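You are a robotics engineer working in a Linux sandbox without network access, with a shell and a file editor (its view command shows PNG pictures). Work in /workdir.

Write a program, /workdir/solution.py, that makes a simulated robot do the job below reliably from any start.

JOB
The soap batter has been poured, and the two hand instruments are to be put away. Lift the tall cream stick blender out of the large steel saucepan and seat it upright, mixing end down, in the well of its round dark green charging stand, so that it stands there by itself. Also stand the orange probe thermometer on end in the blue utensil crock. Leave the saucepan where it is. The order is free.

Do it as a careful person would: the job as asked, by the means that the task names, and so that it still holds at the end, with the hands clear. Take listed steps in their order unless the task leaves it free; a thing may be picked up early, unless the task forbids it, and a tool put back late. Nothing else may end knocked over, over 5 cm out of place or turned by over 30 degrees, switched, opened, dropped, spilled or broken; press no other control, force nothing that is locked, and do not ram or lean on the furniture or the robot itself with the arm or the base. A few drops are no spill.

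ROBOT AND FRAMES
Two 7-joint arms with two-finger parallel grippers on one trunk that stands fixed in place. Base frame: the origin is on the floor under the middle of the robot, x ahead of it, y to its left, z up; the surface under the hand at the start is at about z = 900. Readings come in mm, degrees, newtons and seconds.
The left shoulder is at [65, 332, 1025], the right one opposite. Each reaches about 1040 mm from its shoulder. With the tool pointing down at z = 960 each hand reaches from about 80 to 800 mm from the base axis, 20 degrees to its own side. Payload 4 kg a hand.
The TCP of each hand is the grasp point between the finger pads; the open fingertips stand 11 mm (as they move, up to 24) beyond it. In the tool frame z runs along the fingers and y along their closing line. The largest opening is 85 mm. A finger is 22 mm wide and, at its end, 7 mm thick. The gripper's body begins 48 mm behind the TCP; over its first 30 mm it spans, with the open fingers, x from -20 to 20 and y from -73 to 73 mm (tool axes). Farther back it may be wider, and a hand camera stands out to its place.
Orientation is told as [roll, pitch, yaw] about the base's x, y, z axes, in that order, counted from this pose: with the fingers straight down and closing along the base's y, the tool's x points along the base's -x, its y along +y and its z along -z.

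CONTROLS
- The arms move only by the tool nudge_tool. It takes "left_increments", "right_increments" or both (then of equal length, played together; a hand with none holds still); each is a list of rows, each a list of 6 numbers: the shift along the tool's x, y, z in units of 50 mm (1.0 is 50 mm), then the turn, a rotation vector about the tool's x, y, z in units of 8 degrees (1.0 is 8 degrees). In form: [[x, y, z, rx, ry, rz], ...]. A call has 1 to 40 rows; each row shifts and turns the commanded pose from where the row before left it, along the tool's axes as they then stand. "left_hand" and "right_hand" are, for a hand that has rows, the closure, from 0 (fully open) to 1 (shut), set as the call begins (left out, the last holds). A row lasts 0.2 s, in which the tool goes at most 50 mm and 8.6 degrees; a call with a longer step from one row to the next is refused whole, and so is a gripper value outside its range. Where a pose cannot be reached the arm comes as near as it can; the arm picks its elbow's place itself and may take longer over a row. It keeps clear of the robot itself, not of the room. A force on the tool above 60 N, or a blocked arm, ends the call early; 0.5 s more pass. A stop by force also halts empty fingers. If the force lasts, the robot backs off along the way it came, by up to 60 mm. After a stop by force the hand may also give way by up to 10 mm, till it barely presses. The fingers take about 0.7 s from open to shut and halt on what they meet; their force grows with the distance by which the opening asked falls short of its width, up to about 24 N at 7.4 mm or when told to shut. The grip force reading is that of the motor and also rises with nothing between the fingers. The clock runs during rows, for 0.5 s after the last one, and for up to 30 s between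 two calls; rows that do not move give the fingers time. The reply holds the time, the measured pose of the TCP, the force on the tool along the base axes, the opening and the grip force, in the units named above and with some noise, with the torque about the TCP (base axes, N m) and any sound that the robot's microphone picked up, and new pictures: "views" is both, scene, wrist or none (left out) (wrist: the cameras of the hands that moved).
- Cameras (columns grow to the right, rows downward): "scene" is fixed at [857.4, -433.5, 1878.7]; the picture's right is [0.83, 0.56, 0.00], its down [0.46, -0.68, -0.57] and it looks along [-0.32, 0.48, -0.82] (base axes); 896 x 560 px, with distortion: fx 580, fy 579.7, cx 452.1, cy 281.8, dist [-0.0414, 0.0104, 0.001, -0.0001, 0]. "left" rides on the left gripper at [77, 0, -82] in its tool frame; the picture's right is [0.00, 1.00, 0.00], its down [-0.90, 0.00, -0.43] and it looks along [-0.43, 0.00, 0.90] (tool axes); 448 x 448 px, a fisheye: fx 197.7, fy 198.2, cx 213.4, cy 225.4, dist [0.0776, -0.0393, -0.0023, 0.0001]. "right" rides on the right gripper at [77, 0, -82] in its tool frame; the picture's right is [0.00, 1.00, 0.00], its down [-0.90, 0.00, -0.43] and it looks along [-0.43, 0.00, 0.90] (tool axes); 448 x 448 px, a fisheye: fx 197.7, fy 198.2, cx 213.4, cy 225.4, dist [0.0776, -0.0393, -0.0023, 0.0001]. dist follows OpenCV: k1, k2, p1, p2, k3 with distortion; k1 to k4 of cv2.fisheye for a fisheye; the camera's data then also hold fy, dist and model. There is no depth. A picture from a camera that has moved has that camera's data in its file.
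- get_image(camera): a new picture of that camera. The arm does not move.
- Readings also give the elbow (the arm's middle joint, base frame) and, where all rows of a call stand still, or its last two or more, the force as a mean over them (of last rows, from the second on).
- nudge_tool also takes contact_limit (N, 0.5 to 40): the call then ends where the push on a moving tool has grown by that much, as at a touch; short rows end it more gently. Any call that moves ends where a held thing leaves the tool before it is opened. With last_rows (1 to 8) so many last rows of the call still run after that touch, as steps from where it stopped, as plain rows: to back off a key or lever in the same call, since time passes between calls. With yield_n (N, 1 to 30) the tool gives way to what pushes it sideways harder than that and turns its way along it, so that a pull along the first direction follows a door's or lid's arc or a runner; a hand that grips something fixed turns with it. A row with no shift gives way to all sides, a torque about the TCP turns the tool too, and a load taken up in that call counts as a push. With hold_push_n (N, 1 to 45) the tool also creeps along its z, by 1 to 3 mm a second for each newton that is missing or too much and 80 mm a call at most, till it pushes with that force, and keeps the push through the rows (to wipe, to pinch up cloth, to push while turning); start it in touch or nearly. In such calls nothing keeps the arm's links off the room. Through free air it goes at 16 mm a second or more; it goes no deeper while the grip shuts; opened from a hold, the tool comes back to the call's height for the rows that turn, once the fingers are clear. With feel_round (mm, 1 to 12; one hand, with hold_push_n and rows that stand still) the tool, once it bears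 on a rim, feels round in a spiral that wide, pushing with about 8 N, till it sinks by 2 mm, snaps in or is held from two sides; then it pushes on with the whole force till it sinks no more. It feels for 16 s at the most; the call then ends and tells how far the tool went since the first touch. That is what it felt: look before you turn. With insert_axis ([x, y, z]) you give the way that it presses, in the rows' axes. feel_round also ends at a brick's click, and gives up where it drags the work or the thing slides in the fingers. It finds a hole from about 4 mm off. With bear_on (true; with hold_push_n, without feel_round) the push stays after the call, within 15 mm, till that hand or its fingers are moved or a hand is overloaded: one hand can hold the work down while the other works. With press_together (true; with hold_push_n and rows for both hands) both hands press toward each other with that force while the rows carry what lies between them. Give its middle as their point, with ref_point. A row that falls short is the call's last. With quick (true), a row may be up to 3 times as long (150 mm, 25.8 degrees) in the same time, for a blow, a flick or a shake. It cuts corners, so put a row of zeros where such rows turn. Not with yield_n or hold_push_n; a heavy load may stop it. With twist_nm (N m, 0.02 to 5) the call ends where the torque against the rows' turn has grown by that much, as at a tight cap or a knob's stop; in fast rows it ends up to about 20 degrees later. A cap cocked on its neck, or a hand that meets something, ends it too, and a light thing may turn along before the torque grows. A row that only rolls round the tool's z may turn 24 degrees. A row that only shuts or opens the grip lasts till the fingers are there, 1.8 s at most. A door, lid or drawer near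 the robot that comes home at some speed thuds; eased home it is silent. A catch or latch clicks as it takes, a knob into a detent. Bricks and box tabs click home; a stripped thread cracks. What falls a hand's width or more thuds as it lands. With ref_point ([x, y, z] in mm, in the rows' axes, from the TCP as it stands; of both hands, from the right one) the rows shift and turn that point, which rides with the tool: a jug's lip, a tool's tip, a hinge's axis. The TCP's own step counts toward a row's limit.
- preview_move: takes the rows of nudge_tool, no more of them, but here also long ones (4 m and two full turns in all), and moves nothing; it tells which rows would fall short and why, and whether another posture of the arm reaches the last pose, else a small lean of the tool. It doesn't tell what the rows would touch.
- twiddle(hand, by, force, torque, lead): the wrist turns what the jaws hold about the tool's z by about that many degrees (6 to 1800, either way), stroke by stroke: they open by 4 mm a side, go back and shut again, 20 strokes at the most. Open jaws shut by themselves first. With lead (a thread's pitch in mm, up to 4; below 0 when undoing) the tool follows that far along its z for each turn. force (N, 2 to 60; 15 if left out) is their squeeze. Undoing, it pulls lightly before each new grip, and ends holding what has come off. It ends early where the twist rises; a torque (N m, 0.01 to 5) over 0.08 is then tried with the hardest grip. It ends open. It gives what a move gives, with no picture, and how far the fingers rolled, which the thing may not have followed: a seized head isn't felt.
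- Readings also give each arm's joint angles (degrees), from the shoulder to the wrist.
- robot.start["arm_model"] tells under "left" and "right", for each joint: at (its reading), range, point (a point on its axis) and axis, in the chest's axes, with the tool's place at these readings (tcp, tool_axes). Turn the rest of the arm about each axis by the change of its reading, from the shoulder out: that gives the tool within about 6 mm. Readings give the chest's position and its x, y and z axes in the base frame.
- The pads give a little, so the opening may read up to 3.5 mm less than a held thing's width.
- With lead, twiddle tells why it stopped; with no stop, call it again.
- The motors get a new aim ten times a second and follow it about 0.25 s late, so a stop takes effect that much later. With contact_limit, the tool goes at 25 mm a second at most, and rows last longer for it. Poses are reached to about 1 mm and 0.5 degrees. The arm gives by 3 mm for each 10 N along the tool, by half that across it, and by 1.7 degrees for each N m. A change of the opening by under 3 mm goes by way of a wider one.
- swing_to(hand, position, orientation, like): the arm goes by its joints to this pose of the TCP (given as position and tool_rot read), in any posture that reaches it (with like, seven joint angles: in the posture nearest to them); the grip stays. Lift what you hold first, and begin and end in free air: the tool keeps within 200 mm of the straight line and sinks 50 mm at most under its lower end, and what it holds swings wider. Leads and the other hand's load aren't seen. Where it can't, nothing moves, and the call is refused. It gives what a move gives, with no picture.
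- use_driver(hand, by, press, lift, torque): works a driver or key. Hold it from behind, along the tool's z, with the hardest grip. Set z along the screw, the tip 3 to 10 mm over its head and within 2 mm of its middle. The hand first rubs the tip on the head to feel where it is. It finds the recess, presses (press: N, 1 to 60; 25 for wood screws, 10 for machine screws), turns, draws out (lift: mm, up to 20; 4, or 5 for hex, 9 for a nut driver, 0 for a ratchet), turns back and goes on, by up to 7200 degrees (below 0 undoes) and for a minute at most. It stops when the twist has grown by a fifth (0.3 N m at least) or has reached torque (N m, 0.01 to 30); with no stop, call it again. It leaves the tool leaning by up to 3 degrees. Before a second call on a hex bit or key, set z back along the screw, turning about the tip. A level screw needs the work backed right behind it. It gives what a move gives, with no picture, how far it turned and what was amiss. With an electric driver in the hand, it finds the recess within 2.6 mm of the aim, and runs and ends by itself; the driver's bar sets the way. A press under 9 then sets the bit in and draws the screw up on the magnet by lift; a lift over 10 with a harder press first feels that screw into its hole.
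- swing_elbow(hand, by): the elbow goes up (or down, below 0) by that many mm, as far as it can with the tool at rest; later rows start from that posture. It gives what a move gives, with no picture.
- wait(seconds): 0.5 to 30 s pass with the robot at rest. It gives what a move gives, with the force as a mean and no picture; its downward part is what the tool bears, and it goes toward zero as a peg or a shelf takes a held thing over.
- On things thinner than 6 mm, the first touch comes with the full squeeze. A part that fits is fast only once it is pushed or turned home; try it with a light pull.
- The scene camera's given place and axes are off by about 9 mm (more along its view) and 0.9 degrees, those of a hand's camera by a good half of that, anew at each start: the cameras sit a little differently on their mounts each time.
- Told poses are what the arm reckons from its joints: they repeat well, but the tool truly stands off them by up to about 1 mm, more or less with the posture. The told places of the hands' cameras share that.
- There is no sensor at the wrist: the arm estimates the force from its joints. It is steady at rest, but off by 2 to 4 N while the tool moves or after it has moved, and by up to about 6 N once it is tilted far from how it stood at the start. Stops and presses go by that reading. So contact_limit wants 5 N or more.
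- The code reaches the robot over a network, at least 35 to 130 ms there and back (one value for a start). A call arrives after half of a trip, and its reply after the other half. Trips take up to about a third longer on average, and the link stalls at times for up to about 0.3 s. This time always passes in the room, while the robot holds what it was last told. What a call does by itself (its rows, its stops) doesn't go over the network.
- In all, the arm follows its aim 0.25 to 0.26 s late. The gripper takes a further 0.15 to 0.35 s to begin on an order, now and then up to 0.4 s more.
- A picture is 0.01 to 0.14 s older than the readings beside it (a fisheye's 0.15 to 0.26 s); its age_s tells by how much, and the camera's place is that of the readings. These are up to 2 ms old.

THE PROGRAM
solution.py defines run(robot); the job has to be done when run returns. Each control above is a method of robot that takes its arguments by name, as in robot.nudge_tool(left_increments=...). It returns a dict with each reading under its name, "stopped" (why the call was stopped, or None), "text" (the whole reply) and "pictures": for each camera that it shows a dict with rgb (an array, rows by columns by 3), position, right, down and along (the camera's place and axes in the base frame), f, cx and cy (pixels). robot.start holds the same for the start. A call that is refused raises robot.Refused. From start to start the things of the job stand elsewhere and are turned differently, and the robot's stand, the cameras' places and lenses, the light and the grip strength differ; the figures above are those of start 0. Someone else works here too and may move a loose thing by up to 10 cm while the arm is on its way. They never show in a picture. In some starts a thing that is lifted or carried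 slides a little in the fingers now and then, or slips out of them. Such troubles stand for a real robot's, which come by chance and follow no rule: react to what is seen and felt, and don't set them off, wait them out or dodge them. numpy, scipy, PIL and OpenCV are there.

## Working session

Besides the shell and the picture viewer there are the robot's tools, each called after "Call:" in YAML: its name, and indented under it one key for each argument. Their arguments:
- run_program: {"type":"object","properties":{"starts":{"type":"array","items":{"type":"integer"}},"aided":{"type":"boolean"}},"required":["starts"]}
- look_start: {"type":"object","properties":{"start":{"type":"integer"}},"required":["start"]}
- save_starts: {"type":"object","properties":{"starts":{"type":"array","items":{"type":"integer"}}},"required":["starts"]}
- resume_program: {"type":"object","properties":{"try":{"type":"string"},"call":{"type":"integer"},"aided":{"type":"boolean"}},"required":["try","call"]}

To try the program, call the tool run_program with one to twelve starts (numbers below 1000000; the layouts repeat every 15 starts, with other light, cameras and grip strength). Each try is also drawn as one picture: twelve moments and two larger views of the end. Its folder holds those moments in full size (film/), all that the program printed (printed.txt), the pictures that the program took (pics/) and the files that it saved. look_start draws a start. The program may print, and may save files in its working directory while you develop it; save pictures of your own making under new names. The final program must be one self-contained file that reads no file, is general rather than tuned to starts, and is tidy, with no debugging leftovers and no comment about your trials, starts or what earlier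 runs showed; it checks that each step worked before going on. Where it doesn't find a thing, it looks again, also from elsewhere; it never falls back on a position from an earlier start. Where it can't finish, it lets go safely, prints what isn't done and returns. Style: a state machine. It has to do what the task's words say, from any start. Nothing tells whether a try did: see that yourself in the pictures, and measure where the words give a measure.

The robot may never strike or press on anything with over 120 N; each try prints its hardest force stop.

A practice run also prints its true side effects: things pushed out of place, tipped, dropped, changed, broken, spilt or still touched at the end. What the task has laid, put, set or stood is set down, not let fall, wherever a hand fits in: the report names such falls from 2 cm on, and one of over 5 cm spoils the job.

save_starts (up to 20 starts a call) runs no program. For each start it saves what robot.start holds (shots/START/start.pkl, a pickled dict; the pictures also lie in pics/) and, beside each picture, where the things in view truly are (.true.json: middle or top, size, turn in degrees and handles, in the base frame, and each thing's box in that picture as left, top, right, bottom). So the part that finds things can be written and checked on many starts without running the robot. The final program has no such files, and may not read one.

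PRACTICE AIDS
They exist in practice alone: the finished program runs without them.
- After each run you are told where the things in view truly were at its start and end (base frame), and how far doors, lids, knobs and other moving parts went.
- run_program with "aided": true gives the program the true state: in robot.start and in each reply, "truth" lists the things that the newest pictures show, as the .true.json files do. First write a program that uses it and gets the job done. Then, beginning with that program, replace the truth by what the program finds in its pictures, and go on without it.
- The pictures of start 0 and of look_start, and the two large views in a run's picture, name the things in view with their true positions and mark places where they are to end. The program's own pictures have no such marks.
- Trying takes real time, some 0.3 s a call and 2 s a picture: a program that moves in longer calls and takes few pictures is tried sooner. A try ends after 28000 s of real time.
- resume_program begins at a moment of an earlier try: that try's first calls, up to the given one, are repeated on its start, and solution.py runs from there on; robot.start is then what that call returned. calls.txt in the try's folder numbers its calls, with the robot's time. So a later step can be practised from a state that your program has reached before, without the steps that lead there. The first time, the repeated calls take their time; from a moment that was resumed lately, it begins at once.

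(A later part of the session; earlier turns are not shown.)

```bash
cd /workdir/dev; cat p5_job.py p6_debug.py build.sh
```

```text
# ---------------------------------------------------------------- the job

TASKS = {'thermometer': 'the thermometer is not standing in the crock',
         'blender': 'the blender is not seated in its stand'}
NEEDS = {'thermometer': ('thermometer', 'crock'), 'blender': ('blender', 'stand')}
MOST_TRIES = 8
CORD_REACH = 245.0
CROCK_STANCES = ((400, 200, 0), (500, 200, 0), (400, 320, 12), (500, 320, 10))
STAND_STANCES = ((320, 240, -3), (400, 240, -3), (320, 330, 10), (400, 330, 10))
LOOKOUTS = (('left', (430, 430, 1480), -10, 15), ('right', (430, -400, 1480), 15, 15),
            ('left', (520, 250, 1520), -20, 55), ('right', (520, -250, 1520), 10, 55))


class Job:
    """A state machine: each state is a method that does one step, checks it and gives the next state."""

    def __init__(self, robot):
        self.robot = robot
        self.body = Body(robot)
        self.world = World(self.body)
        self.done, self.lifted = set(), set()
        self.tries = dict.fromkeys(TASKS, 0)
        self.lookouts = list(LOOKOUTS)
        self.task = self.plan = self.pan = self.source = None
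        self.close_in = False

    def run(self):
        state = self.take_stock
        while state:
            TRACE(self, state)
            try:
                state = state()
            except (Trouble, self.robot.Refused) as trouble:
                print('%s: %s' % (state.__name__, trouble))
                state = self.recover
        for task in TASKS.keys() - self.done:
            print('Not done:', TASKS[task])

    # What the states share

    def look(self, *cameras):
        """Takes pictures at rest; gives the cameras that show each thing."""
        self.body.rest()
        replies = {camera: self.robot.get_image(camera=camera) for camera in cameras}
        things = [thing for thing in SHAPES if thing != 'thermometer' or thing not in self.done]
        shown = self.world.see({camera: reply['pictures'][camera] for camera, reply in replies.items()}, things)
        SEEN(self, replies, shown)
        if shown['blender'] and not self.holding('blender'):
            foot = self.world.pose('blender').p
            if self.pan is None or np.linalg.norm(foot - self.pan) < 150:
                self.pan = foot
        if self.holding(self.task):
            self.body.loads[self.plan.hand] = balls_at(self.world.poses[self.task], BALLS[self.task])
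        return shown

    def holding(self, thing):
        return self.world.holders.get(thing)

    def seat(self):
        return self.world.pose('stand').p + WELL_FLOOR * UP

    def posts(self, blender=True):
        """Upright cylinders round what stands on the counter; a tall thing not yet found may be anywhere ahead."""
        sizes = {'stand': (STAND_RADIUS, STAND_HEIGHT), 'crock': (CROCK_RADIUS, CROCK_HEIGHT)}
        if 'thermometer' in self.done:
            sizes['crock'] = (CROCK_RADIUS + 15, CROCK_FLOOR + CASE_LENGTH + PROBE_LENGTH + 5)
        if blender and not self.holding('blender'):
            sizes['blender'] = (33, WELL_FLOOR + BLENDER_HEIGHT)
        posts = [(*self.pan[:2], PAN_REACH, COUNTER + PAN_HEIGHT)] if self.pan is not None else []
        for thing, (radius, height) in sizes.items():
            place = (*self.world.pose(thing).p[:2], radius) if thing in self.world.poses else (5600, 0, 5000)
            posts.append((*place, COUNTER + height))
        return posts

    def doubts(self):
        """Where the pan's handle and the stand's cord may be."""
        doubts = [(*self.pan[:2], HANDLE_REACH, COUNTER + PAN_HEIGHT)] if self.pan is not None else []
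        if 'stand' in self.world.poses:
            doubts.append((*self.world.pose('stand').p[:2], CORD_REACH, COUNTER + 70))
        return doubts

    def watch(self, hand, target, azimuth, stances, postures):
        """Has the idle hand's camera watch the target, clear of the working arm in these postures."""
        busy = self.body.balls(other(hand), postures)
        self.body.travel(view_plans(self.body, hand, target, azimuth, stances, self.posts(), busy), self.posts())
        self.body.set_fingers(hand, WIDEST)

    def close_fingers(self, narrowest, widest, errors):
        hand = self.plan.hand
        self.source = self.body.pose(hand)
        self.body.set_fingers(hand, 0)
        self.body.rest()
        if not narrowest < self.body.opening(hand) < widest:
            raise Trouble('the fingers closed to %.0f mm' % self.body.opening(hand))
        self.world.hand_over(self.task, hand, errors)
        self.body.loads[hand] = balls_at(self.world.poses[self.task], BALLS[self.task])
        self.lifted.add(self.task)

    def check_hold(self):
        if self.body.opening(self.plan.hand) < 12:
            raise Trouble('the %s has left the fingers' % self.task)

    def let_go(self):
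        """Notes that the hand is empty. The blender is looked for where it was held, the thermometer anywhere."""
        self.body.loads.pop(self.plan.hand)
        self.world.hand_over(self.task, None, (3, 3, 3, 1, 1, 0))
        if self.task == 'thermometer' or self.world.pose('blender').p[2] > COUNTER + WELL_FLOOR + 8:
            self.world.forget(self.task)

    def withdraw(self):
        """Takes the working hand out of the tight place it may be in: up with a load, else back and open."""
        if not self.close_in:
            return
        self.close_in = False
        body, hand = self.body, self.plan.hand
        pose = body.pose(hand)
        if self.holding(self.task):
            lowest = balls_at(pose, body.loads[hand])[:, 2].min()
            body.glide(hand, pose.shifted(max(COUNTER + CROCK_HEIGHT + 25 - lowest, 0) * UP), mm=20)
        else:
            body.set_fingers(hand, CASE_OPENING if self.task == 'thermometer' else WIDEST)
            body.play(hand, line(pose, pose.backed(55), pose.backed(110).shifted(50 * UP)), mm=20)

    def is_in_crock(self, views):
        """Whether so many of the newest pictures show the orange case at one spot over the crock's mouth."""
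        spots = np.mgrid[-75:76:3, -75:76:3, CROCK_HEIGHT + 10:CROCK_HEIGHT + 51:5].reshape(3, -1).T
        spots = self.world.pose('crock').p + spots[np.hypot(spots[:, 0], spots[:, 1]) < 75]
        votes = sum((share > 0.7) & seen for share, seen in
                    (picture.paint_at(ORANGE, spots) for picture in self.world.pictures.values()))
        return (votes >= views).sum() > 10

    def is_seated(self):
        blender = self.world.pose('blender')
        off = blender.p - self.seat()
        return np.hypot(*off[:2]) < 12 and abs(off[2]) < 8 and angle_between(blender.R[:, 2], UP) < 4

    # States that find out where the job stands

    def take_stock(self):
        """Looks with all cameras, notes what is done, and picks what to do next."""
        poses = self.world.poses
        shown = self.look(*CAMERAS)
        if 'thermometer' in self.lifted and 'crock' in poses and self.is_in_crock(1 if 'thermometer' in self.done else 2):
            self.done.add('thermometer')
            self.world.forget('thermometer')
        else:
            self.done.discard('thermometer')
        if shown['blender'] and 'stand' in poses and self.is_seated():
            self.done.add('blender')
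        else:
            self.done.discard('blender')
        tasks = [task for task in TASKS if task not in self.done and self.tries[task] < MOST_TRIES]
        if not tasks:
            return None
        unseen = any(not shown.get(thing) for thing in NEEDS[tasks[0]]) or 'blender' not in poses
        if unseen and self.lookouts:
            return self.look_around
        self.task = next((task for task in tasks if all(thing in poses for thing in NEEDS[task])), None)
        if self.task is None:
            return None
        self.tries[self.task] += 1
        self.lookouts = list(LOOKOUTS)
        return self.reach_thermometer if self.task == 'thermometer' else self.reach_blender

    def look_around(self):
        """Takes a hand's camera to the next high lookout."""
        hand, eye, azimuth, dip = self.lookouts.pop(0)
        pose = viewpoint(np.array(eye, float), azimuth, dip)
        (posture,), (strain,) = self.body.arms[hand].postures([pose])
        self.body.travel(best_first([Plan(strain, hand, pose, posture, None)]), self.posts())
        return self.take_stock

    def recover(self):
        """Gets the hand clear after a setback, and goes on with what it holds, if anything."""
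        self.body.rest()
        if self.holding(self.task) and self.body.opening(self.plan.hand) < 12:
            self.let_go()
        self.withdraw()
        if not self.holding(self.task):
            return self.take_stock
        self.tries[self.task] += 1
        if self.tries[self.task] > MOST_TRIES:
            return self.put_back
        self.look(*CAMERAS)
        return self.carry_thermometer if self.task == 'thermometer' else self.carry_blender

    def put_back(self):
        """Sets what is held down where it was taken from or, failing that, right where it is."""
        body, hand = self.body, self.plan.hand
        if self.tries[self.task] == MOST_TRIES + 1:
            body.carry(hand, [self.source.shifted(170 * UP)], self.posts())
        lowest = balls_at(body.pose(hand), body.loads[hand])[:, 2].min()
        body.touch_down(hand, body.pose(hand).shifted((COUNTER - 25 - lowest) * UP), 5, 10)
        self.let_go()
        self.close_in = True
        self.withdraw()
        return self.take_stock

    # States for the thermometer

    def reach_thermometer(self):
        body, posts, doubts = self.body, self.posts(), self.doubts()
        thermometer, crock = self.world.pose('thermometer'), self.world.pose('crock')
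        plans = thermometer_plans(body, thermometer, crock, posts, doubts)
        if not plans:
            raise Trouble('no grip on the thermometer can be reached')
        hand, idle = plans[0].hand, other(plans[0].hand)
        held = thermometer_grip(thermometer, *plans[0].style).inverse() @ thermometer
        releases = release_plans(body, hand, held, crock, plans[0].posture, posts, doubts)
        self.watch(idle, crock.p + CROCK_HEIGHT * UP, -60 if idle == 'left' else 60, CROCK_STANCES,
                   [body.joints(hand), plans[0].posture] + [plan.posture for plan in releases[:2]])
        body.set_fingers(hand, CASE_OPENING)
        self.plan = body.travel([plan for plan in plans if plan.hand == hand], posts)
        return self.grip_thermometer

    def grip_thermometer(self):
        """Goes down in steps, and sees before each that the thermometer still lies there."""
        body, hand = self.body, self.plan.hand
        aim = self.plan.pose.shifted(-CASE_HOVER * UP)
        for cameras, height in (((hand, 'scene'), 28), ((hand,), 0), ((hand,), None)):
            shown = self.look(*cameras)
            grip = thermometer_grip(self.world.pose('thermometer'), *self.plan.style)
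            step, slack = aim.step_to(grip), 6 if height is None else 20
            if not shown['thermometer'] or np.linalg.norm(step[:3]) > slack or np.linalg.norm(step[3:]) > 8:
                raise Trouble('the thermometer is not seen where it lay')
            if height is not None:
                aim, self.close_in = grip, True
                body.glide(hand, grip.shifted(height * UP), mm=20, contact_limit=12)
        self.close_fingers(CASE_WIDTH - 6, CASE_WIDTH + 4, (1, 5, 1, 1, 1, 4))
        return self.lift_thermometer

    def lift_thermometer(self):
        """Tips the case up. Near the stand the probe may lie under the cord, so it is first drawn out lengthwise."""
        body, hand = self.body, self.plan.hand
        thermometer = self.world.pose('thermometer')
        tip = Pose(thermometer.at(TIP), thermometer.R)
        raised = tip.stepped(np.array([0, 0, 4, 0, 8, 0]))
        corners = [raised @ tip.inverse() @ body.pose(hand)]
        for stand in self.doubts()[1:]:
            if gap(balls_at(thermometer, BALLS['thermometer'][4:]), [stand]) < 0:
                for _ in range(6):
                    drawn = corners[-1].shifted(-22 * raised.R[:, 0])
                    track = body.arms[hand].follow(body.joints(hand), line(body.pose(hand), *corners, drawn))
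                    if track is None or gap(body.balls(hand, track[-1:]), self.posts()) < 8:
                        break
                    corners.append(drawn)
        body.glide(hand, *corners, corners[-1].shifted(70 * UP), mm=15)
        self.close_in = False
        self.look(hand)
        self.check_hold()
        return self.carry_thermometer

    def carry_thermometer(self):
        body, hand = self.body, self.plan.hand
        plans = release_plans(body, hand, self.world.poses['thermometer'], self.world.pose('crock'),
                              body.joints(hand), self.posts(), self.doubts())
        self.plan = body.travel(plans, self.posts())
        return self.stand_thermometer

    def stand_thermometer(self):
        """Lowers the probe into the crock till the tip touches its floor."""
        body, hand = self.body, self.plan.hand
        aim = self.plan.pose.shifted(-CROCK_HOVER * UP)
        for cameras, height in ((CAMERAS, 110), (HANDS, 20), (HANDS, None)):
            shown = self.look(*cameras)
            self.check_hold()
            if not shown['crock'] and not self.look(*CAMERAS)['crock']:
                self.withdraw()
                self.watch(other(hand), self.world.pose('crock').p + CROCK_HEIGHT * UP, bearing(body.pose(other(hand)).R[:, 2])
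                           + (45 if self.tries[self.task] % 2 else -45), CROCK_STANCES, [body.joints(hand)])
                raise Trouble('the crock is not seen')
            release = thermometer_release(self.world.pose('crock'), self.world.poses['thermometer'], *self.plan.style)
            if np.linalg.norm(release.p - aim.p) > 20 or crowding(release, CASE_OPENING, self.posts(), []) > 10:
                raise Trouble('the crock or the held thermometer has shifted')
            if height is not None:
                aim, self.close_in = release, True
                body.glide(hand, release.shifted((body.pose(hand).p[2] - release.p[2]) * UP), release.shifted(height * UP),
                           mm=20, contact_limit=12)
        touched = body.touch_down(hand, release.shifted(-12 * UP), 2, 6)
        self.check_hold()
        NOTE('tip', touched, body.pose(hand).p - release.p)
        if not touched or body.pose(hand).p[2] > release.p[2] + 9:
            raise Trouble('the tip did not come to the floor of the crock')
        return self.release

    def release(self):
        self.let_go()
        self.withdraw()
        return self.take_stock

    # States for the blender

    def reach_blender(self):
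        body = self.body
        pairs = blender_plans(body, self.world.pose('blender').p, self.seat(), self.posts(blender=False), self.doubts())
        if not pairs:
            raise Trouble('no grip on the blender can be reached')
        hand, seating = pairs[0][0].hand, pairs[0][1]

        def watch_stand():
            postures, _ = body.arms[hand].postures([blender_grip(self.seat(), *seating.style)])
            self.watch(other(hand), self.world.pose('stand').p + STAND_HEIGHT * UP,
                       seating.style[1] + (90 if hand == 'left' else -90), STAND_STANCES, postures)

        hand_is_in_the_way = self.plan is not None and self.plan.hand == hand
        if not hand_is_in_the_way:
            watch_stand()
        body.set_fingers(hand, WIDEST)
        self.plan = body.travel([plan for plan, _ in pairs if plan.hand == hand], self.posts())
        if hand_is_in_the_way:
            watch_stand()
        return self.grip_blender

    def grip_blender(self):
        """Goes in by steps, and sees before each that the blender still stands there."""
        body, hand = self.body, self.plan.hand
        aim = self.plan.pose.shifted(-60 * UP).backed(-BLENDER_HOVER)
        for cameras, back in (((hand, 'scene'), 55), ((hand,), 0), ((hand,), None)):
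            shown = self.look(*cameras)
            grip = blender_grip(self.world.pose('blender').p, *self.plan.style)
            if not shown['blender'] or np.linalg.norm(grip.p - aim.p) > (6 if back is None else 20):
                raise Trouble('the blender is not seen where it stood')
            if back is not None:
                aim, self.close_in = grip, True
                body.glide(hand, grip.backed(back), mm=18)
        self.close_fingers(BLENDER_WIDTH - 5, BLENDER_WIDTH + 5, (3, 3, 0.5, 0.4, 0.4, 0))
        return self.lift_blender

    def lift_blender(self):
        body, hand = self.body, self.plan.hand
        rise = COUNTER + PAN_HEIGHT + 40 - self.world.pose('blender').p[2]
        body.glide(hand, body.pose(hand).shifted(rise * UP), mm=18)
        self.close_in = False
        self.look(*CAMERAS)
        self.check_hold()
        return self.carry_blender

    def carry_blender(self):
        body, hand, held = self.body, self.plan.hand, self.world.poses['blender']
        plans = upright_plans(body, hand, self.seat(), held, self.posts(), self.doubts())
        body.carry(hand, [blender_grip(self.seat() + 90 * UP, *plan.style) for plan in plans], self.posts())
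        return self.seat_blender

    def seat_blender(self):
        """Lines the bell up just over the well, then lowers it till it rests on the well's floor."""
        body, hand = self.body, self.plan.hand
        azimuth = bearing(body.pose(hand).R[:, 2])
        over_rim = (STAND_HEIGHT - WELL_FLOOR + 9) * UP
        for _ in range(5):
            shown = self.look(other(hand), 'scene')
            self.check_hold()
            if not (shown['stand'] and shown['blender']):
                self.withdraw()
                self.watch(other(hand), self.world.pose('stand').p + STAND_HEIGHT * UP, bearing(body.pose(other(hand)).R[:, 2])
                           + (30 if self.tries[self.task] % 2 else -30), STAND_STANCES, [body.joints(hand)])
                raise Trouble('the stand and the blender are not both seen')
            seated = blender_grip(self.seat(), self.world.poses['blender'], azimuth)
            blender = self.world.pose('blender')
            off = blender.p - self.seat() - over_rim
            NOTE('off', off, angle_between(blender.R[:, 2], UP))
            if np.hypot(*off[:2]) > 60:
                raise Trouble('the stand is not under the blender')
            if np.hypot(*off[:2]) < 2 and off[2] < 6 and angle_between(blender.R[:, 2], UP) < 1.5:
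                break
            self.close_in = True
            body.glide(hand, seated.shifted(over_rim + max(off[2], 0) * UP), seated.shifted(over_rim), mm=15, contact_limit=12)
        touched = body.touch_down(hand, seated.shifted(-8 * UP), 3, 8)
        self.look(other(hand), 'scene')
        self.check_hold()
        NOTE('seat', touched, body.pose(hand).p - seated.p)
        if not (touched and self.is_seated()):
            raise Trouble('the bell did not come to the floor of the well')
        return self.release


def run(robot):
    Job(robot).run()


np.set_printoptions(precision=1, suppress=True, linewidth=200)
import pickle
LOG = []
KEYS = {'cordless stick blender': 'blender', "blender's charging stand": 'stand', 'probe thermometer': 'thermometer', 'utensil crock': 'crock'}
def NOTE(*a): open('trace.txt', 'a').write('      ' + ' '.join(map(str, a)) + '\n')
def TRACE(job, state):
    open('trace.txt', 'a').write('%.0f %s %s\n' % (job.body.now['time'], state.__name__, job.plan and (job.plan.hand, job.plan.style if job.task == 'thermometer' else '')))
def SEEN(job, replies, shown):
    w = job.world; T = {KEYS.get(t['name']): t for r in replies.values() for t in r.get('truth', [])}; o = []
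    for n in SHAPES:
        if n not in w.poses: continue
        p = w.pose(n); c = p.at(dict(stand=[0, 0, 20], crock=[0, 0, 80], blender=[0, 0, 180.5], thermometer=[59, 0, 0])[n])
        o.append('%s%s%s' % (n[:2], 'E' if n in T else '', np.round(c - (T[n]['centre'] if n in T else 0)).astype(int)))
    NOTE('look %.0f' % job.body.now['time'], *o, '|', *DEBUG.pop('log', []))
    LOG.append(dict(now={k: v for k, v in job.body.now.items() if k not in ('pictures', 'truth', 'text')}, pics={c: {k: v for k, v in r['pictures'][c].items() if k != 'rgb'} for c, r in replies.items()}, truth=T,
                    poses={k: (v.p, v.R) for k, v in w.poses.items()}, holders=dict(w.holders), cov=w.covariance.copy()))
    pickle.dump(LOG, open('log.pkl', 'wb'))
cd /workdir/dev; cat p1_geom.py p2_kin.py p3_vision.py p4_body.py p5_job.py p6_debug.py > ../solution.py; python3 -m pyflakes ../solution.py 2>/dev/null || python3 -m py_compile ../solution.py
```

```bash
cd /workdir/dev; cat p3_vision.py
```

```text
# ---------------------------------------------------------------- pictures

ORANGE, BLUE, TEAL, PALE, DARK = range(5)


def ramp(x, low, high):
    return np.clip((x - low) / (high - low), 0, 1)


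def paints(rgb):
    """How orange, blue, teal, pale and dark each pixel looks, once the colour cast is taken out."""
    logs = np.log(rgb + 12)
    red, blue = logs[..., 0] - logs[..., 1], logs[..., 2] - logs[..., 1]
    grey = (rgb.min(-1) > 45) & (rgb.max(-1) < 245) & (np.hypot(red, blue) < 0.3)
    red, blue, light = (c - np.median(c[grey]) for c in (red, blue, logs.max(-1)))
    hue, tint = np.degrees(np.arctan2(blue, red)), np.hypot(red, blue)

    def hued(middle, width, weak, strong):
        return ramp(np.abs((hue - middle + 180) % 360 - 180), width + 14, width) * ramp(tint, weak, strong)

    return np.stack([hued(-28, 18, 0.1, 0.35), hued(133, 16, 0.15, 0.45), hued(172, 14, 0.1, 0.28),
                     ramp(tint, 0.3, 0.15) * ramp(light, -0.7, -0.2), ramp(light, 0.4, -2.0)])


class Picture:
    """A picture with its camera's lens and pose; screens are balls that hide what lies behind them."""

    def __init__(self, data, mount, screens):
        self.lens = data
        self.told = Pose(np.array(data['position']), axes_from(data['along'], np.array(data['right'])))
        self.pose = self.told @ mount
        self.rgb = cv2.GaussianBlur(data['rgb'].astype(np.float32), (0, 0), 0.6)
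        self.paints = paints(self.rgb)
        height, width = self.rgb.shape[:2]
        self.depth = np.zeros((height, width), np.float32)
        self.depth[3:-3, 3:-3] = np.inf
        if data['model'] == 'fisheye':
            rows, columns = np.indices((height, width))
            self.depth[np.hypot(columns - data['cx'], rows - data['cy']) > 0.495 * width] = 0
        reach = np.linalg.norm(screens[:, :3] - self.pose.p, axis=1)
        for pixel, distance, radius in zip(self.project(screens[:, :3]), reach, screens[:, 3] + 3):
            if distance > radius + 25 and np.abs(pixel).max() < 3000:
                cover = cv2.circle(np.zeros((height, width), np.uint8), pixel.astype(int).tolist(),
                                   int(data['f'] * np.arcsin(radius / distance)), 1, -1) > 0
                self.depth[cover] = np.minimum(self.depth[cover], distance)

    def project(self, points):
        x, y, z = np.moveaxis((points - self.pose.p) @ self.pose.R, -1, 0)
        k = self.lens['dist']
        off = np.hypot(x, y) + 1e-9
        angle = np.arctan2(off, z)
        if self.lens['model'] == 'fisheye':
            scale = angle * np.polyval([*k[3::-1], 1], angle ** 2) / off
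            u, v = x * scale, y * scale
        else:
            a, b = x / np.maximum(z, 1), y / np.maximum(z, 1)
            r2 = a * a + b * b
            scale = np.polyval([k[4], k[1], k[0], 1], r2)
            u = a * scale + 2 * k[2] * a * b + k[3] * (r2 + 2 * a * a)
            v = b * scale + 2 * k[3] * a * b + k[2] * (r2 + 2 * b * b)
        pixels = np.stack([self.lens['f'] * u + self.lens['cx'], self.lens['fy'] * v + self.lens['cy']], -1) - 0.5
        return np.where(angle[..., None] < 1.35, pixels, -1e4)

    def index(self, pixels):
        columns, rows = np.moveaxis(np.rint(pixels).astype(int), -1, 0)
        return np.clip(rows, 0, self.depth.shape[0] - 1), np.clip(columns, 0, self.depth.shape[1] - 1)

    def paint_at(self, paint, points):
        """How much the points show that paint, and whether they are in view."""
        index = self.index(self.project(points))
        seen = np.linalg.norm(points - self.pose.p, axis=-1) < self.depth[index]
        return self.paints[(paint, *index)], seen

    def edge_offsets(self, pixels, normals, paint, reach):
        """How far along each normal the paint ends, in pixels, and how plainly."""
        steps = np.arange(-int(2 * reach) - 6, int(2 * reach) + 7) / 2
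        spots = pixels[:, None] + steps[:, None] * normals[:, None]
        aside = normals[:, None, ::-1] * [1, -1]
        colour = sum(cv2.remap(self.rgb, (spots + side * aside).astype(np.float32), None, cv2.INTER_LINEAR)
                     for side in (-1, 0, 1)) / 3
        slope = np.linalg.norm(colour[:, 6:-4] - colour[:, 4:-6], axis=-1)
        share = self.paints[(paint[:, None], *self.index(spots))]
        drop = np.maximum(share[:, 2:-10], share[:, 4:-8]) - np.minimum(share[:, 8:-4], share[:, 10:-2])
        before, peak, after = slope[:, :-2], slope[:, 1:-1], slope[:, 2:]
        plain = ramp(drop, 0.05, 0.35) * (peak >= before) * (peak > after) * ramp(peak, 2, 10)
        best = (plain * peak ** 0.5 * np.exp(-0.5 * (steps[6:-6] / reach) ** 2)).argmax(1)
        before, peak, after, plain = (a[np.arange(len(best)), best] for a in (before, peak, after, plain))
        fine = np.clip((after - before) / np.maximum(4 * peak - 2 * (before + after), 1e-6), -0.5, 0.5)
        return steps[6:-6][best] + fine / 2, plain


# ---------------------------------------------------------------- how the things look

# An edge is a row: its point, its direction, the way out of the paint, the paint; all in the thing's frame.
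# A patch is a row: its point, a paint, and a weight that is below 0 where the paint must not be.

def edge_rows(points, directions, outward, paint):
    parts = np.broadcast_arrays(points, directions, outward)
    return np.column_stack([*parts, np.full(len(parts[0]), paint)])


def ring(eye, z, radius, normal, outward, paint):
    """The part of a level circle that faces the eye; normal and outward are given as (radial, up)."""
    radial = np.array([heading(a) for a in range(0, 360, 12)])
    points = radius * radial + z * UP
    facing_eye = np.sum(unit(eye - points) * unit(normal[0] * radial + normal[1] * UP), 1) > 0.25
    return edge_rows(points, np.cross(UP, radial), outward[0] * radial + outward[1] * UP, paint)[facing_eye]


def flanks(eye, lower, upper, count, paint):
    """The two outlines of a cone between two circles, each given as (z, radius)."""
    z, radius = np.linspace(lower, upper, count).T
    slope = (upper[1] - lower[1]) / (upper[0] - lower[0])
    cosine = (lower[1] + slope * (eye[2] - lower[0])) / max(np.hypot(*eye[:2]), 1)
    if abs(cosine) > 0.9:
        return np.zeros((0, 10))
    sides = [heading(bearing(eye) + side * np.degrees(np.arccos(cosine))) for side in (-1, 1)]
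    return np.vstack([edge_rows(np.outer(radius, out) + np.outer(z, UP), UP + slope * out, out - slope * UP, paint)
                      for out in sides])


def stand_edges(eye):
    return [ring(eye, 39.8, 38.7, (0, 1), (1, 0), DARK), ring(eye, 38.5, 43, (-1, -0.4), (1, 1), TEAL),
            flanks(eye, (12, 54.2), (22, 51), 3, TEAL), flanks(eye, (27, 49), (36, 44.5), 3, TEAL)]


def crock_edges(eye):
    return [ring(eye, 158.5, 60, (1, 0.5), (-1, 1), BLUE), flanks(eye, (25, 58.4), (130, 58.6), 8, BLUE),
            flanks(eye, (149, 61.5), (155, 61.5), 2, BLUE)]


def blender_edges(eye):
    return [ring(eye, 344.5, 22.2, (1, 0), (0, -1), TEAL), flanks(eye, (347, 22.6), (353, 22.3), 3, TEAL),
            ring(eye, 199.5, 22, (1, 0), (0, 1), TEAL), ring(eye, 185.5, 22.2, (1, 0), (0, -1), TEAL),
            flanks(eye, (190, 23), (196, 23), 3, TEAL)]


def thermometer_edges(eye):
    """The outline of the case, a box with rounded edges, and the borders of its display and key."""
    rounding = 5.5
    core = np.array([CASE_LENGTH, CASE_WIDTH, CASE_THICKNESS]) / 2 - rounding
    display, key = np.array([22.8, 11.1]), np.array([heading(a) for a in range(0, 360, 45)])
    outline, face = [], [edge_rows([-30.2, 0, 9] + 4.3 * key, np.cross(UP, key), key, DARK)]
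    for axis, side in itertools.product((0, 1), (-1, 1)):
        along, out = np.eye(3)[axis], side * np.eye(3)[1 - axis]
        spread = np.outer(np.linspace(-0.85, 0.85, (8, 4)[axis]), along)
        face.append(edge_rows([11.7, 0, 9] + out * display[1 - axis] + spread * display[axis], along, out, DARK))
        for corner in ((out + UP) * core, (out - UP) * core):
            normal = unit(np.cross(along, eye - corner))
            normal *= np.sign(normal @ corner)
            if (normal * corner >= 0).all():
                outline.append(edge_rows(corner + spread * core + rounding * normal, along, normal, ORANGE))
    return outline + (face if unit(eye)[2] > 0.3 else [])


def patches(paint, weight, xs, ys, zs):
    points = np.array(list(itertools.product(xs, ys, zs)), float)
    return np.column_stack([points, np.full(len(points), paint), np.full(len(points), weight / len(points))])


def arc(paint, weight, radius, azimuths, zs):
    return np.vstack([patches(paint, weight / len(azimuths), *radius * heading(a)[:2, None], zs) for a in azimuths])


# Round things turn the x of their patches toward the camera. The first patch of a thing is its key.
Shape = namedtuple('Shape', 'edges patches round')
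SHAPES = {
    'stand': Shape(stand_edges, np.vstack([
        arc(TEAL, 0.1, 48, [0], [30]), arc(TEAL, 0.5, 49, range(-90, 91, 30), [12, 28]),
        arc(TEAL, 0.4, 38, range(105, 256, 30), [36]), arc(TEAL, -0.6, 65, [-110, -90, -70, 70, 90, 110], [14]),
        arc(TEAL, -0.4, 54, range(120, 241, 30), [46])]), True),
    'crock': Shape(crock_edges, np.vstack([
        arc(BLUE, 0.1, 58, [0], [135]), arc(BLUE, 0.5, 55, range(-60, 61, 30), [30, 85]),
        arc(BLUE, 0.4, 58, range(-60, 61, 20), [145]), arc(BLUE, -0.5, 70, [-90, 90], [60, 100, 140]),
        arc(BLUE, -0.7, 48, range(-60, 61, 30), [166])]), True),
    'blender': Shape(blender_edges, np.vstack([
        arc(TEAL, 0.4, 21, [0, -40, 40], [352]), arc(TEAL, 0.25, 23, [-40, 0, 40], [193]),
        arc(PALE, 0.35, 22, [-30, 30], [212, 235, 260, 310, 330]),
        arc(TEAL, -0.6, 22, [-30, 0, 30], [212, 332]), patches(TEAL, -0.4, [0], [-33, 33], [193, 352])]), True),
    'thermometer': Shape(thermometer_edges, np.vstack([
        patches(ORANGE, 0.1, [-20], [0], [8]), patches(ORANGE, 0.3, [-41, -31, -20], [-9, 9], [8]),
        patches(ORANGE, 0.2, [40], [-9, 0, 9], [8]), patches(ORANGE, 0.15, [-5, 10, 25], [-14, 14], [7]),
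        patches(DARK, 0.6, [-6, 11, 28], [-6, 6], [9]), patches(DARK, -0.6, [-41, -20, 40], [-8, 8], [8]),
        patches(ORANGE, -0.5, [-6, 11, 28], [-6, 6], [9]), patches(ORANGE, -0.25, [-35, 0, 35], [-27, 27], [9]),
        patches(ORANGE, -0.2, [-60, 60], [-8, 8], [9])]), False)}


# ---------------------------------------------------------------- finding a thing in one picture

# A fitted pose, the further step that the picture alone asks for, that step's covariance, the share of edges met.
Fit = namedtuple('Fit', 'pose rest spread met')
MIRRORED = 7.0  # edges lower than this run into their own image in the counter


def match(picture, marks, places, axes):
    """How well the patches fit the picture at each of many poses, from about 1 down."""
    share, seen = picture.paint_at(marks[:, 3].astype(int), places[:, None] + marks[:, :3] @ axes.transpose(0, 2, 1))
    weights = marks[:, 4] * seen
    in_view = np.maximum(weights, 0).sum(1) / np.maximum(marks[:, 4], 0).sum()
    return (share * weights).sum(1) / np.maximum(in_view, 0.55)


def likely_poses(picture, shape, places, axes):
    """The few best fitting of the given poses, well apart, with their scores."""
    turned = axes
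    if shape.round:
        z = axes[:, :, 2]
        y = unit(np.cross(z, picture.pose.p - places))
        turned = np.stack([np.cross(y, z), y, z], -1)
    key = shape.patches[0]
    share, seen = picture.paint_at(int(key[3]), places + turned @ key[:3])
    keep = (share > 0.2) & seen
    places, axes = places[keep], axes[keep]
    scores = match(picture, shape.patches, places, turned[keep])
    found = []
    while len(found) < 3 and scores.max(initial=0) > 0.35:
        i = scores.argmax()
        found.append((Pose(places[i], axes[i]), scores[i]))
        scores[np.linalg.norm(places - places[i], axis=1) < 20] = 0
    return found


def fit_edges(picture, shape, guess, play):
    """Fits the thing's edges to the picture; play is the covariance of its step away from the guess.

    A seventh unknown, the swell, is how many pixels blur adds to the painted areas.
    """
    pose, step, swell = guess, np.zeros(6), 0.0
    firmness = np.linalg.inv(block_diag(play, 0.3 ** 2))
    for mm in (7, 4, 2.5, 1.5, 1):
        edges = np.vstack(shape.edges(pose.inverse().at(picture.pose.p)))
        points = pose.at(edges[:, :3])
        usable = picture.paint_at(0, points)[1] & (points[:, 2] > COUNTER + MIRRORED)
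        if usable.sum() < 12:
            return None
        edges, points = edges[usable], points[usable]
        pixels = picture.project(points)
        drift = np.stack([picture.project(points + axis) - pixels for axis in pose.R.T], -1)
        normals = unit(np.einsum('nij,nj->ni', drift, edges[:, 3:6])[:, ::-1] * [1, -1])
        pull = np.einsum('ni,nij->nj', normals, drift)
        sign = np.sign(np.sum(pull * edges[:, 6:9], 1))[:, None]
        normals, pull = normals * sign, pull * sign
        J = np.column_stack([pull, np.radians(np.cross(edges[:, :3], pull)), np.ones(len(edges))])
        scale = np.median(np.linalg.norm(pull, axis=1))
        reach = float(np.clip(mm * scale, 2, 30))
        offsets, plain = picture.edge_offsets(pixels, normals, edges[:, 9].astype(int), reach)
        change, past = np.append(np.zeros(6), swell), np.append(step, 0)
        for width in (reach, reach * 0.7, reach * 0.5):
            weights = plain / (1 + ((offsets - J @ change) / width) ** 2) ** 2 / np.hypot(0.6, 0.3 * scale) ** 2
            information = J.T @ (J * weights[:, None])
            change = np.linalg.solve(information + firmness, J.T @ (weights * offsets) - firmness @ past)
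        pose, step, swell = pose.stepped(change[:6]), step + change[:6], change[6]
    misses = offsets - J @ change
    spread = np.linalg.inv(information + np.diag([1e-4] * 6 + [firmness[6, 6]]))
    rest = spread @ (J.T @ (weights * misses) - firmness[6] * swell)
    extent = np.linalg.norm(edges[plain > 0.3, :3].std(0)) if (plain > 0.3).sum() > 3 else 1.0
    floor = ORIGIN.shifted(-edges[:, :3].mean(0)).spread([0.8] * 3 + [np.degrees(0.7 / extent)] * 3)
    DEBUG.update(edges=edges, misses=misses, plain=plain, pull=pull, pixels=pixels, normals=normals, offsets=offsets, swell=swell)
    return Fit(pose, rest[:6], spread[:6, :6] + floor, np.mean((plain > 0.3) & (np.abs(misses) < reach / 2)))


DEBUG = {}


# ---------------------------------------------------------------- what is known

CAMERAS = ('scene', 'left', 'right')
RESTING_HEIGHT = {'stand': 0.0, 'crock': 0.0, 'blender': PAN_FLOOR, 'thermometer': CASE_THICKNESS / 2}
SLIDE = (4, 0.2, 4, 0.1, 4, 0.1)
Sighting = namedtuple('Sighting', 'camera told relative fit quality')


def resting_poses(thing, low, high, height):
    """Places and axes that cover a rectangle of the counter."""
    places = np.mgrid[low[0]:high[0]:5.0, low[1]:high[1]:5.0, height:height + 1].reshape(3, -1).T
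    axes = np.array([turn(UP, yaw) for yaw in range(0, 1 if SHAPES[thing].round else 360, 12)])
    return np.repeat(places, len(axes), 0), np.tile(axes, (len(places), 1, 1))


def slid_poses(tool, held):
    """Poses that a held thing may have after sliding and pivoting between the pads, the likeliest first."""
    slides = sorted(itertools.product(range(-40, 41, 10), range(-18, 19, 6)), key=lambda s: abs(s[0]) + 2 * abs(s[1]))
    return (tool.stepped(np.array([along, 0, 0, 0, pitch, 0])) @ held for along, pitch in slides[:35])


class World:
    """The things' poses and the cameras' mount errors, kept in one Kalman filter.

    A held thing's pose is kept in its hand's frame. Errors are steps in each pose's own axes.
    """

    def __init__(self, body):
        self.body = body
        self.slots = {name: slice(6 * i, 6 * i + 6) for i, name in enumerate(CAMERAS + tuple(SHAPES))}
        self.covariance = np.zeros((6 * len(self.slots),) * 2)
        self.poses, self.holders, self.pictures = {}, {}, {}
        for camera in CAMERAS:
            self.place(camera, ORIGIN, [5, 5, 13] + [0.65] * 3 if camera == 'scene' else [3, 3, 7] + [0.35] * 3)

    def pose(self, thing):
        hand = self.holders.get(thing)
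        return self.body.pose(hand) @ self.poses[thing] if hand else self.poses[thing]

    def place(self, name, pose, errors):
        slot = self.slots[name]
        self.poses[name] = pose
        self.covariance[slot] = self.covariance[:, slot] = 0
        self.loosen(name, ORIGIN.spread(errors))

    def loosen(self, name, spread):
        self.covariance[self.slots[name], self.slots[name]] += spread

    def forget(self, thing):
        self.poses.pop(thing, None)

    def hand_over(self, thing, hand, errors):
        """Notes that the hand has taken the thing or, with None, that it was let go."""
        pose = self.pose(thing)
        self.poses[thing] = self.body.pose(hand).inverse() @ pose if hand else pose
        self.holders[thing] = hand
        self.loosen(thing, ORIGIN.spread(errors))

    def fits(self, picture, thing):
        """Fits of the thing in the picture, near where it was if that is known, each with its quality."""
        shape, hand = SHAPES[thing], self.holders.get(thing)
        if hand:
            for guess in slid_poses(self.body.pose(hand), self.poses[thing]):
                fit = fit_edges(picture, shape, guess, self.poses[thing].spread([5, 3, 4, 1, 3, 2]))
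                if fit and fit.met > 0.55:
                    yield fit, fit.met ** 2
                if not fit or fit.met > 0.7:
                    return
            return
        if thing in self.poses:
            last = self.poses[thing].p
            poses = resting_poses(thing, last - 140, last + 140, last[2])
        else:
            poses = resting_poses(thing, (250, -750), (1050, 750), COUNTER + RESTING_HEIGHT[thing])
        for guess, score in likely_poses(picture, shape, *poses):
            if shape.round and thing in self.poses:
                guess = Pose(guess.p, axes_from(guess.R[:, 2], self.poses[thing].R[:, 0]))
            fit = fit_edges(picture, shape, guess, ORIGIN.spread([10, 10, 6, 1, 1, 1 if shape.round else 10]))
            if fit and fit.met > 0.35 and score * fit.met > 0.25:
                yield fit, score * fit.met

    def compare(self, thing, sighting):
        """What the sighting differs by from the belief, how that hangs on the errors, and its covariance."""
        expected = (sighting.told @ self.poses[sighting.camera]).inverse() @ self.pose(thing)
        H = np.zeros((6, len(self.covariance)))
        H[:, self.slots[thing]] = np.eye(6)
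        H[:, self.slots[sighting.camera]] = -sighting.relative.transfer()
        return expected.step_to(sighting.relative) + sighting.fit.rest, H, H @ self.covariance @ H.T + sighting.fit.spread

    def agrees(self, thing, sighting):
        if thing not in self.poses:
            return False
        miss, _, spread = self.compare(thing, sighting)
        DEBUG['chi'] = miss @ np.linalg.solve(spread, miss)
        return miss @ np.linalg.solve(spread, miss) < 25

    def fuse(self, thing, sighting):
        miss, H, spread = self.compare(thing, sighting)
        gain = np.linalg.solve(spread, H @ self.covariance).T
        self.covariance -= gain @ spread @ gain.T
        for name, pose in self.poses.items():
            self.poses[name] = pose.stepped((gain @ miss)[self.slots[name]])

    def restart(self, thing, sighting):
        """Takes the thing to be where this sighting puts it, whatever was believed."""
        pose, hand = sighting.fit.pose, self.holders.get(thing)
        if hand:
            self.place(thing, self.body.pose(hand).inverse() @ pose, [1, 1, 1, 1, 1, 1])
            self.loosen(thing, self.poses[thing].spread([20, 3, 20, 1, 20, 1]))
        else:
            level = Pose(np.append(pose.p[:2], COUNTER + RESTING_HEIGHT[thing]), axes_from(UP, pose.R[:, 0]))
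            self.place(thing, level, [50, 50, 6 if thing == 'blender' else 0.7, 0.3, 0.3, 0.1 if SHAPES[thing].round else 20])

    def see(self, pictures, things):
        """Takes in new pictures; gives the cameras that show each of the things."""
        screens = np.vstack([self.body.arms[hand].balls(self.body.joints(hand)[None], hand_balls(self.body.opening(hand)))[0]
                             for hand in HANDS])
        if 'blender' in self.poses:
            screens = np.vstack([screens, balls_at(self.pose('blender'), BALLS['blender'][:4])])
        self.pictures = {camera: Picture(data, self.poses[camera], screens) for camera, data in pictures.items()}
        shown = {}
        for thing in things:
            if self.holders.get(thing):
                self.loosen(thing, self.poses[thing].spread(SLIDE))
            found = [Sighting(camera, picture.told, picture.pose.inverse() @ fit.pose, fit, quality)
                     for camera, picture in self.pictures.items() for fit, quality in self.fits(picture, thing)]
            found.sort(key=lambda sighting: -sighting.quality - 0.25 * self.agrees(thing, sighting))
            if found and not self.agrees(thing, found[0]) and found[0].quality > 0.4:
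                DEBUG.setdefault('log', []).append('RESTART %s %s q%.2f chi%.0f' % (thing, found[0].camera, found[0].quality, DEBUG.get('chi', 0)))
                self.restart(thing, found[0])
            shown[thing] = set()
            for sighting in found:
                if sighting.camera not in shown[thing] and self.agrees(thing, sighting):
                    DEBUG.setdefault('log', []).append('%s:%s %.2f/%.0f' % (thing[:2], sighting.camera[0], sighting.quality, DEBUG['chi']))
                    self.fuse(thing, sighting)
                    shown[thing].add(sighting.camera)
        return shown
```

```bash
cd /workdir/dev; cat t_sim.py t_dbg.py data.py mont.py; ls /workdir /workdir/dev
```

```text
"""Kinematic dry run of the job with perfect knowledge: checks the planners only."""
import sys, time, data, os
args = sys.argv[1:]
exec(open('../solution.py').read())
def true_pose(name, t):
    if name == 'thermometer':
        a = -heading(t['yaw']); return Pose(np.array(t['centre']) - a * 59, axes_from(UP, a))
    return Pose(np.array([*t['centre'][:2], t['foot_top_z'][0]]), np.eye(3))
class Sim:
    class Refused(Exception): pass
    def __init__(s, st): s.start = st; s.now = {k: v for k, v in st.items() if k != 'pictures'}; s.now['stopped'] = None; s.b = Body(s); s.notes = []
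    def setq(s, h, q):
        p = s.b.arms[h].poses(np.array([q]))[0]; s.now = dict(s.now, stopped=None)
        s.now[h + '_joint angles'] = list(q); s.now[h + '_position'] = list(p.p)
        with warnings.catch_warnings():
            warnings.simplefilter('ignore'); s.now[h + '_tool_rot'] = list(Rotation.from_matrix(p.R @ TOOL_DOWN).as_euler('xyz', degrees=True))
        s.b.now = s.now; return s.now
    def wait(s, seconds): return dict(s.now, stopped=None)
    def swing_to(s, hand, position, orientation, like):
        s.now['time'] += np.abs(np.array(like) - s.b.joints(hand)).max() / 20 + 1; s.notes.append(hand[0] + 's')
        goal = Pose(np.array(position), Rotation.from_euler('xyz', orientation, degrees=True).as_matrix() @ TOOL_DOWN)
        return s.setq(hand, s.b.arms[hand].solve([goal], [like], 6)[0][0])
    def nudge_tool(s, contact_limit=None, **k):
        h = 'left' if 'left_increments' in k else 'right'; rows = np.array(k[h + '_increments']); s.now['time'] += len(rows) * .2 + .5
        if h + '_hand' in k:
            o = 85 * (1 - k[h + '_hand']); s.now = dict(s.now); s.now[h + '_opening'] = o or (32 if s.job.task == 'thermometer' else 43); s.b.now = s.now; return s.now
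        p = s.b.pose(h); q = s.b.joints(h); t = s.job.task
        for r in rows:
            p = p.stepped(r * [50, 50, 50, 8, 8, 8]); q = s.b.arms[h].solve([p], [q], 5)[0][0]
            if contact_limit in (6, 8) and (p @ s.job.world.poses[t]).at(TIP if t == 'thermometer' else [0, 0, 0])[2] < (910 if t == 'thermometer' else 913):
                return dict(s.setq(h, q), stopped='touch')
        return s.setq(h, q)
def trial(st, P, tag):
    sim = Sim(st); job = sim.job = Job(sim); w = job.world; w.poses.update(P); job.pan = P['blender'].p; out = []
    job.look = lambda *c: {t: {'scene'} for t in SHAPES}
    job.is_in_crock = lambda v: 'thermometer' not in w.poses
    def tr(j, state):
        if state.__name__ in ('grip_thermometer', 'stand_thermometer'): out.append('%s%s %.1f' % (j.plan.hand[0], j.plan.style, j.plan.cost))
        if state.__name__ == 'grip_blender': out.append('%s %.1f' % (j.plan.hand[0], j.plan.cost))
        if state.__name__ in ('grip_thermometer', 'grip_blender'): o = other(j.plan.hand); out.append('W%s%.0f' % (j.body.pose(o).p.astype(int), bearing(j.body.pose(o).R[:, 2])))
    globals().update(TRACE=tr, NOTE=lambda *a: None); t0 = time.time(); job.run()
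    print(tag, 'OK' if len(job.done) == 2 else 'FAIL', list(job.tries.values()), 't=%.0f cpu=%.0f' % (sim.now['time'], time.time() - t0), *out[:6], len(sim.notes), flush=True)
for a in args:
    s, _, seed = a.partition('+'); st, T = data.start(int(s)); P = {n: true_pose(n, T[n]) for n in SHAPES}
    if seed:
        rng = np.random.default_rng([int(s), int(seed)])
        while True:
            n = rng.choice(['thermometer', 'thermometer', 'crock', 'stand', 'blender']); Q = dict(P); d = 100 * heading(rng.uniform(0, 360))
            Q[n] = Pose(P[n].p + d, turn(UP, rng.uniform(-25, 25)) @ P[n].R)
            ps = [(*Q['crock'].p[:2], 62, 1060), (*Q['stand'].p[:2], 56, 940), (*Q['blender'].p[:2], 125, 1026)]
            if gap(balls_at(Q['thermometer'], BALLS['thermometer']), ps) > 15 and all(np.hypot(x[0] - y[0], x[1] - y[1]) > x[2] + y[2] + 15 for x, y in itertools.combinations(ps, 2)) and Q[n].p[0] > P['stand'].p[0] - 290: break
        P = Q; a += ' %s%s' % (n[:2], d[:2].astype(int))
    trial(st, P, a)
import sys
A = sys.argv[1:]; sys.argv = sys.argv[:1]
exec(open('t_sim.py').read())
for s in map(int, A):
    st, T = data.start(s); P = {n: true_pose(n, T[n]) for n in SHAPES}
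    sim = Sim(st); job = sim.job = Job(sim); job.world.poses.update(P); job.pan = P['blender'].p; body = job.body
    posts, doubts = job.posts(), job.doubts()
    plans = thermometer_plans(body, P['thermometer'], P['crock'], posts, doubts); p = plans[0]; idle = other(p.hand)
    held = thermometer_grip(P['thermometer'], *p.style).inverse() @ P['thermometer']
    rel = release_plans(body, p.hand, held, P['crock'], p.posture, posts, doubts)
    busy = body.balls(p.hand, [body.joints(p.hand), p.posture] + [r.posture for r in rel[:2]])
    v = view_plans(body, idle, P['crock'].p + 160 * UP, -60 if idle == 'left' else 60, CROCK_STANCES, posts, busy)
    print(s, p.hand, p.style, 'q', p.posture, 'rel', rel[0].style, rel[0].posture, len(v))
    for w in v[:4]: print('   ', round(w.cost, 1), w.pose.p, w.posture, body.route(w, posts) is not None)
import pickle, json, glob, os, numpy as np
from PIL import Image
KEY = {'cordless stick blender': 'blender', "blender's charging stand": 'stand', 'probe thermometer': 'thermometer', 'utensil crock': 'crock', 'saucepan of soap batter': 'pan'}
def start(s):
    st = pickle.load(open(f'/workdir/shots/{s}/start.pkl', 'rb')); T = {}
    for c in ('scene', 'left', 'right'):
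        for t in json.load(open(f'/workdir/shots/{s}/pics/000_{c}.true.json'))['things']: T[KEY.get(t['name'], t['name'])] = t
    return st, T
def run(d):
    log = pickle.load(open(d + '/log.pkl', 'rb')); files = {c: sorted(glob.glob(f'{d}/pics/*_{c}.png')) for c in ('scene', 'left', 'right')}
    out = []; T = {}
    for e in log:
        f = files[e['name']].pop(0)
        e['pic']['rgb'] = np.array(Image.open(f).convert('RGB')); e['file'] = f
        for t in e['truth']: T[KEY.get(t['name'], t['name'])] = t
        e['T'] = dict(T); out.append(e)
    return out
import sys, glob
from PIL import Image, ImageDraw
out, cols, size = sys.argv[1], int(sys.argv[2]), int(sys.argv[3])
fs = sys.argv[4:]
rows = (len(fs) + cols - 1) // cols
I0 = Image.open(fs[0]); h = int(size * I0.height / I0.width)
im = Image.new('RGB', (cols * size, rows * h))
for i, f in enumerate(fs):
    I = Image.open(f).convert('RGB'); s = min(size / I.width, h / I.height)
    I = I.resize((int(I.width * s), int(I.height * s)), Image.LANCZOS)
    ImageDraw.Draw(I).text((2, 2), f[-38:], fill=(255, 255, 0))
    im.paste(I, ((i % cols) * size, (i // cols) * h))
im.save(out)
/workdir:
__pycache__
dev
pics
runs
shots
solution.py
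start0

/workdir/dev:
aided_job.py
base.py
build.sh
cam.py
data.py
draw.py
m1.py
m2.py
mont.py
p1_geom.py
p2_kin.py
p3_vision.py
p4_body.py
p4_body_aided.py
p5_job.py
p6_debug.py
t_dbg.py
t_find.py
t_kin.py
t_ov.py
t_plan.py
t_shape.py
t_sim.py
t_world.py
```

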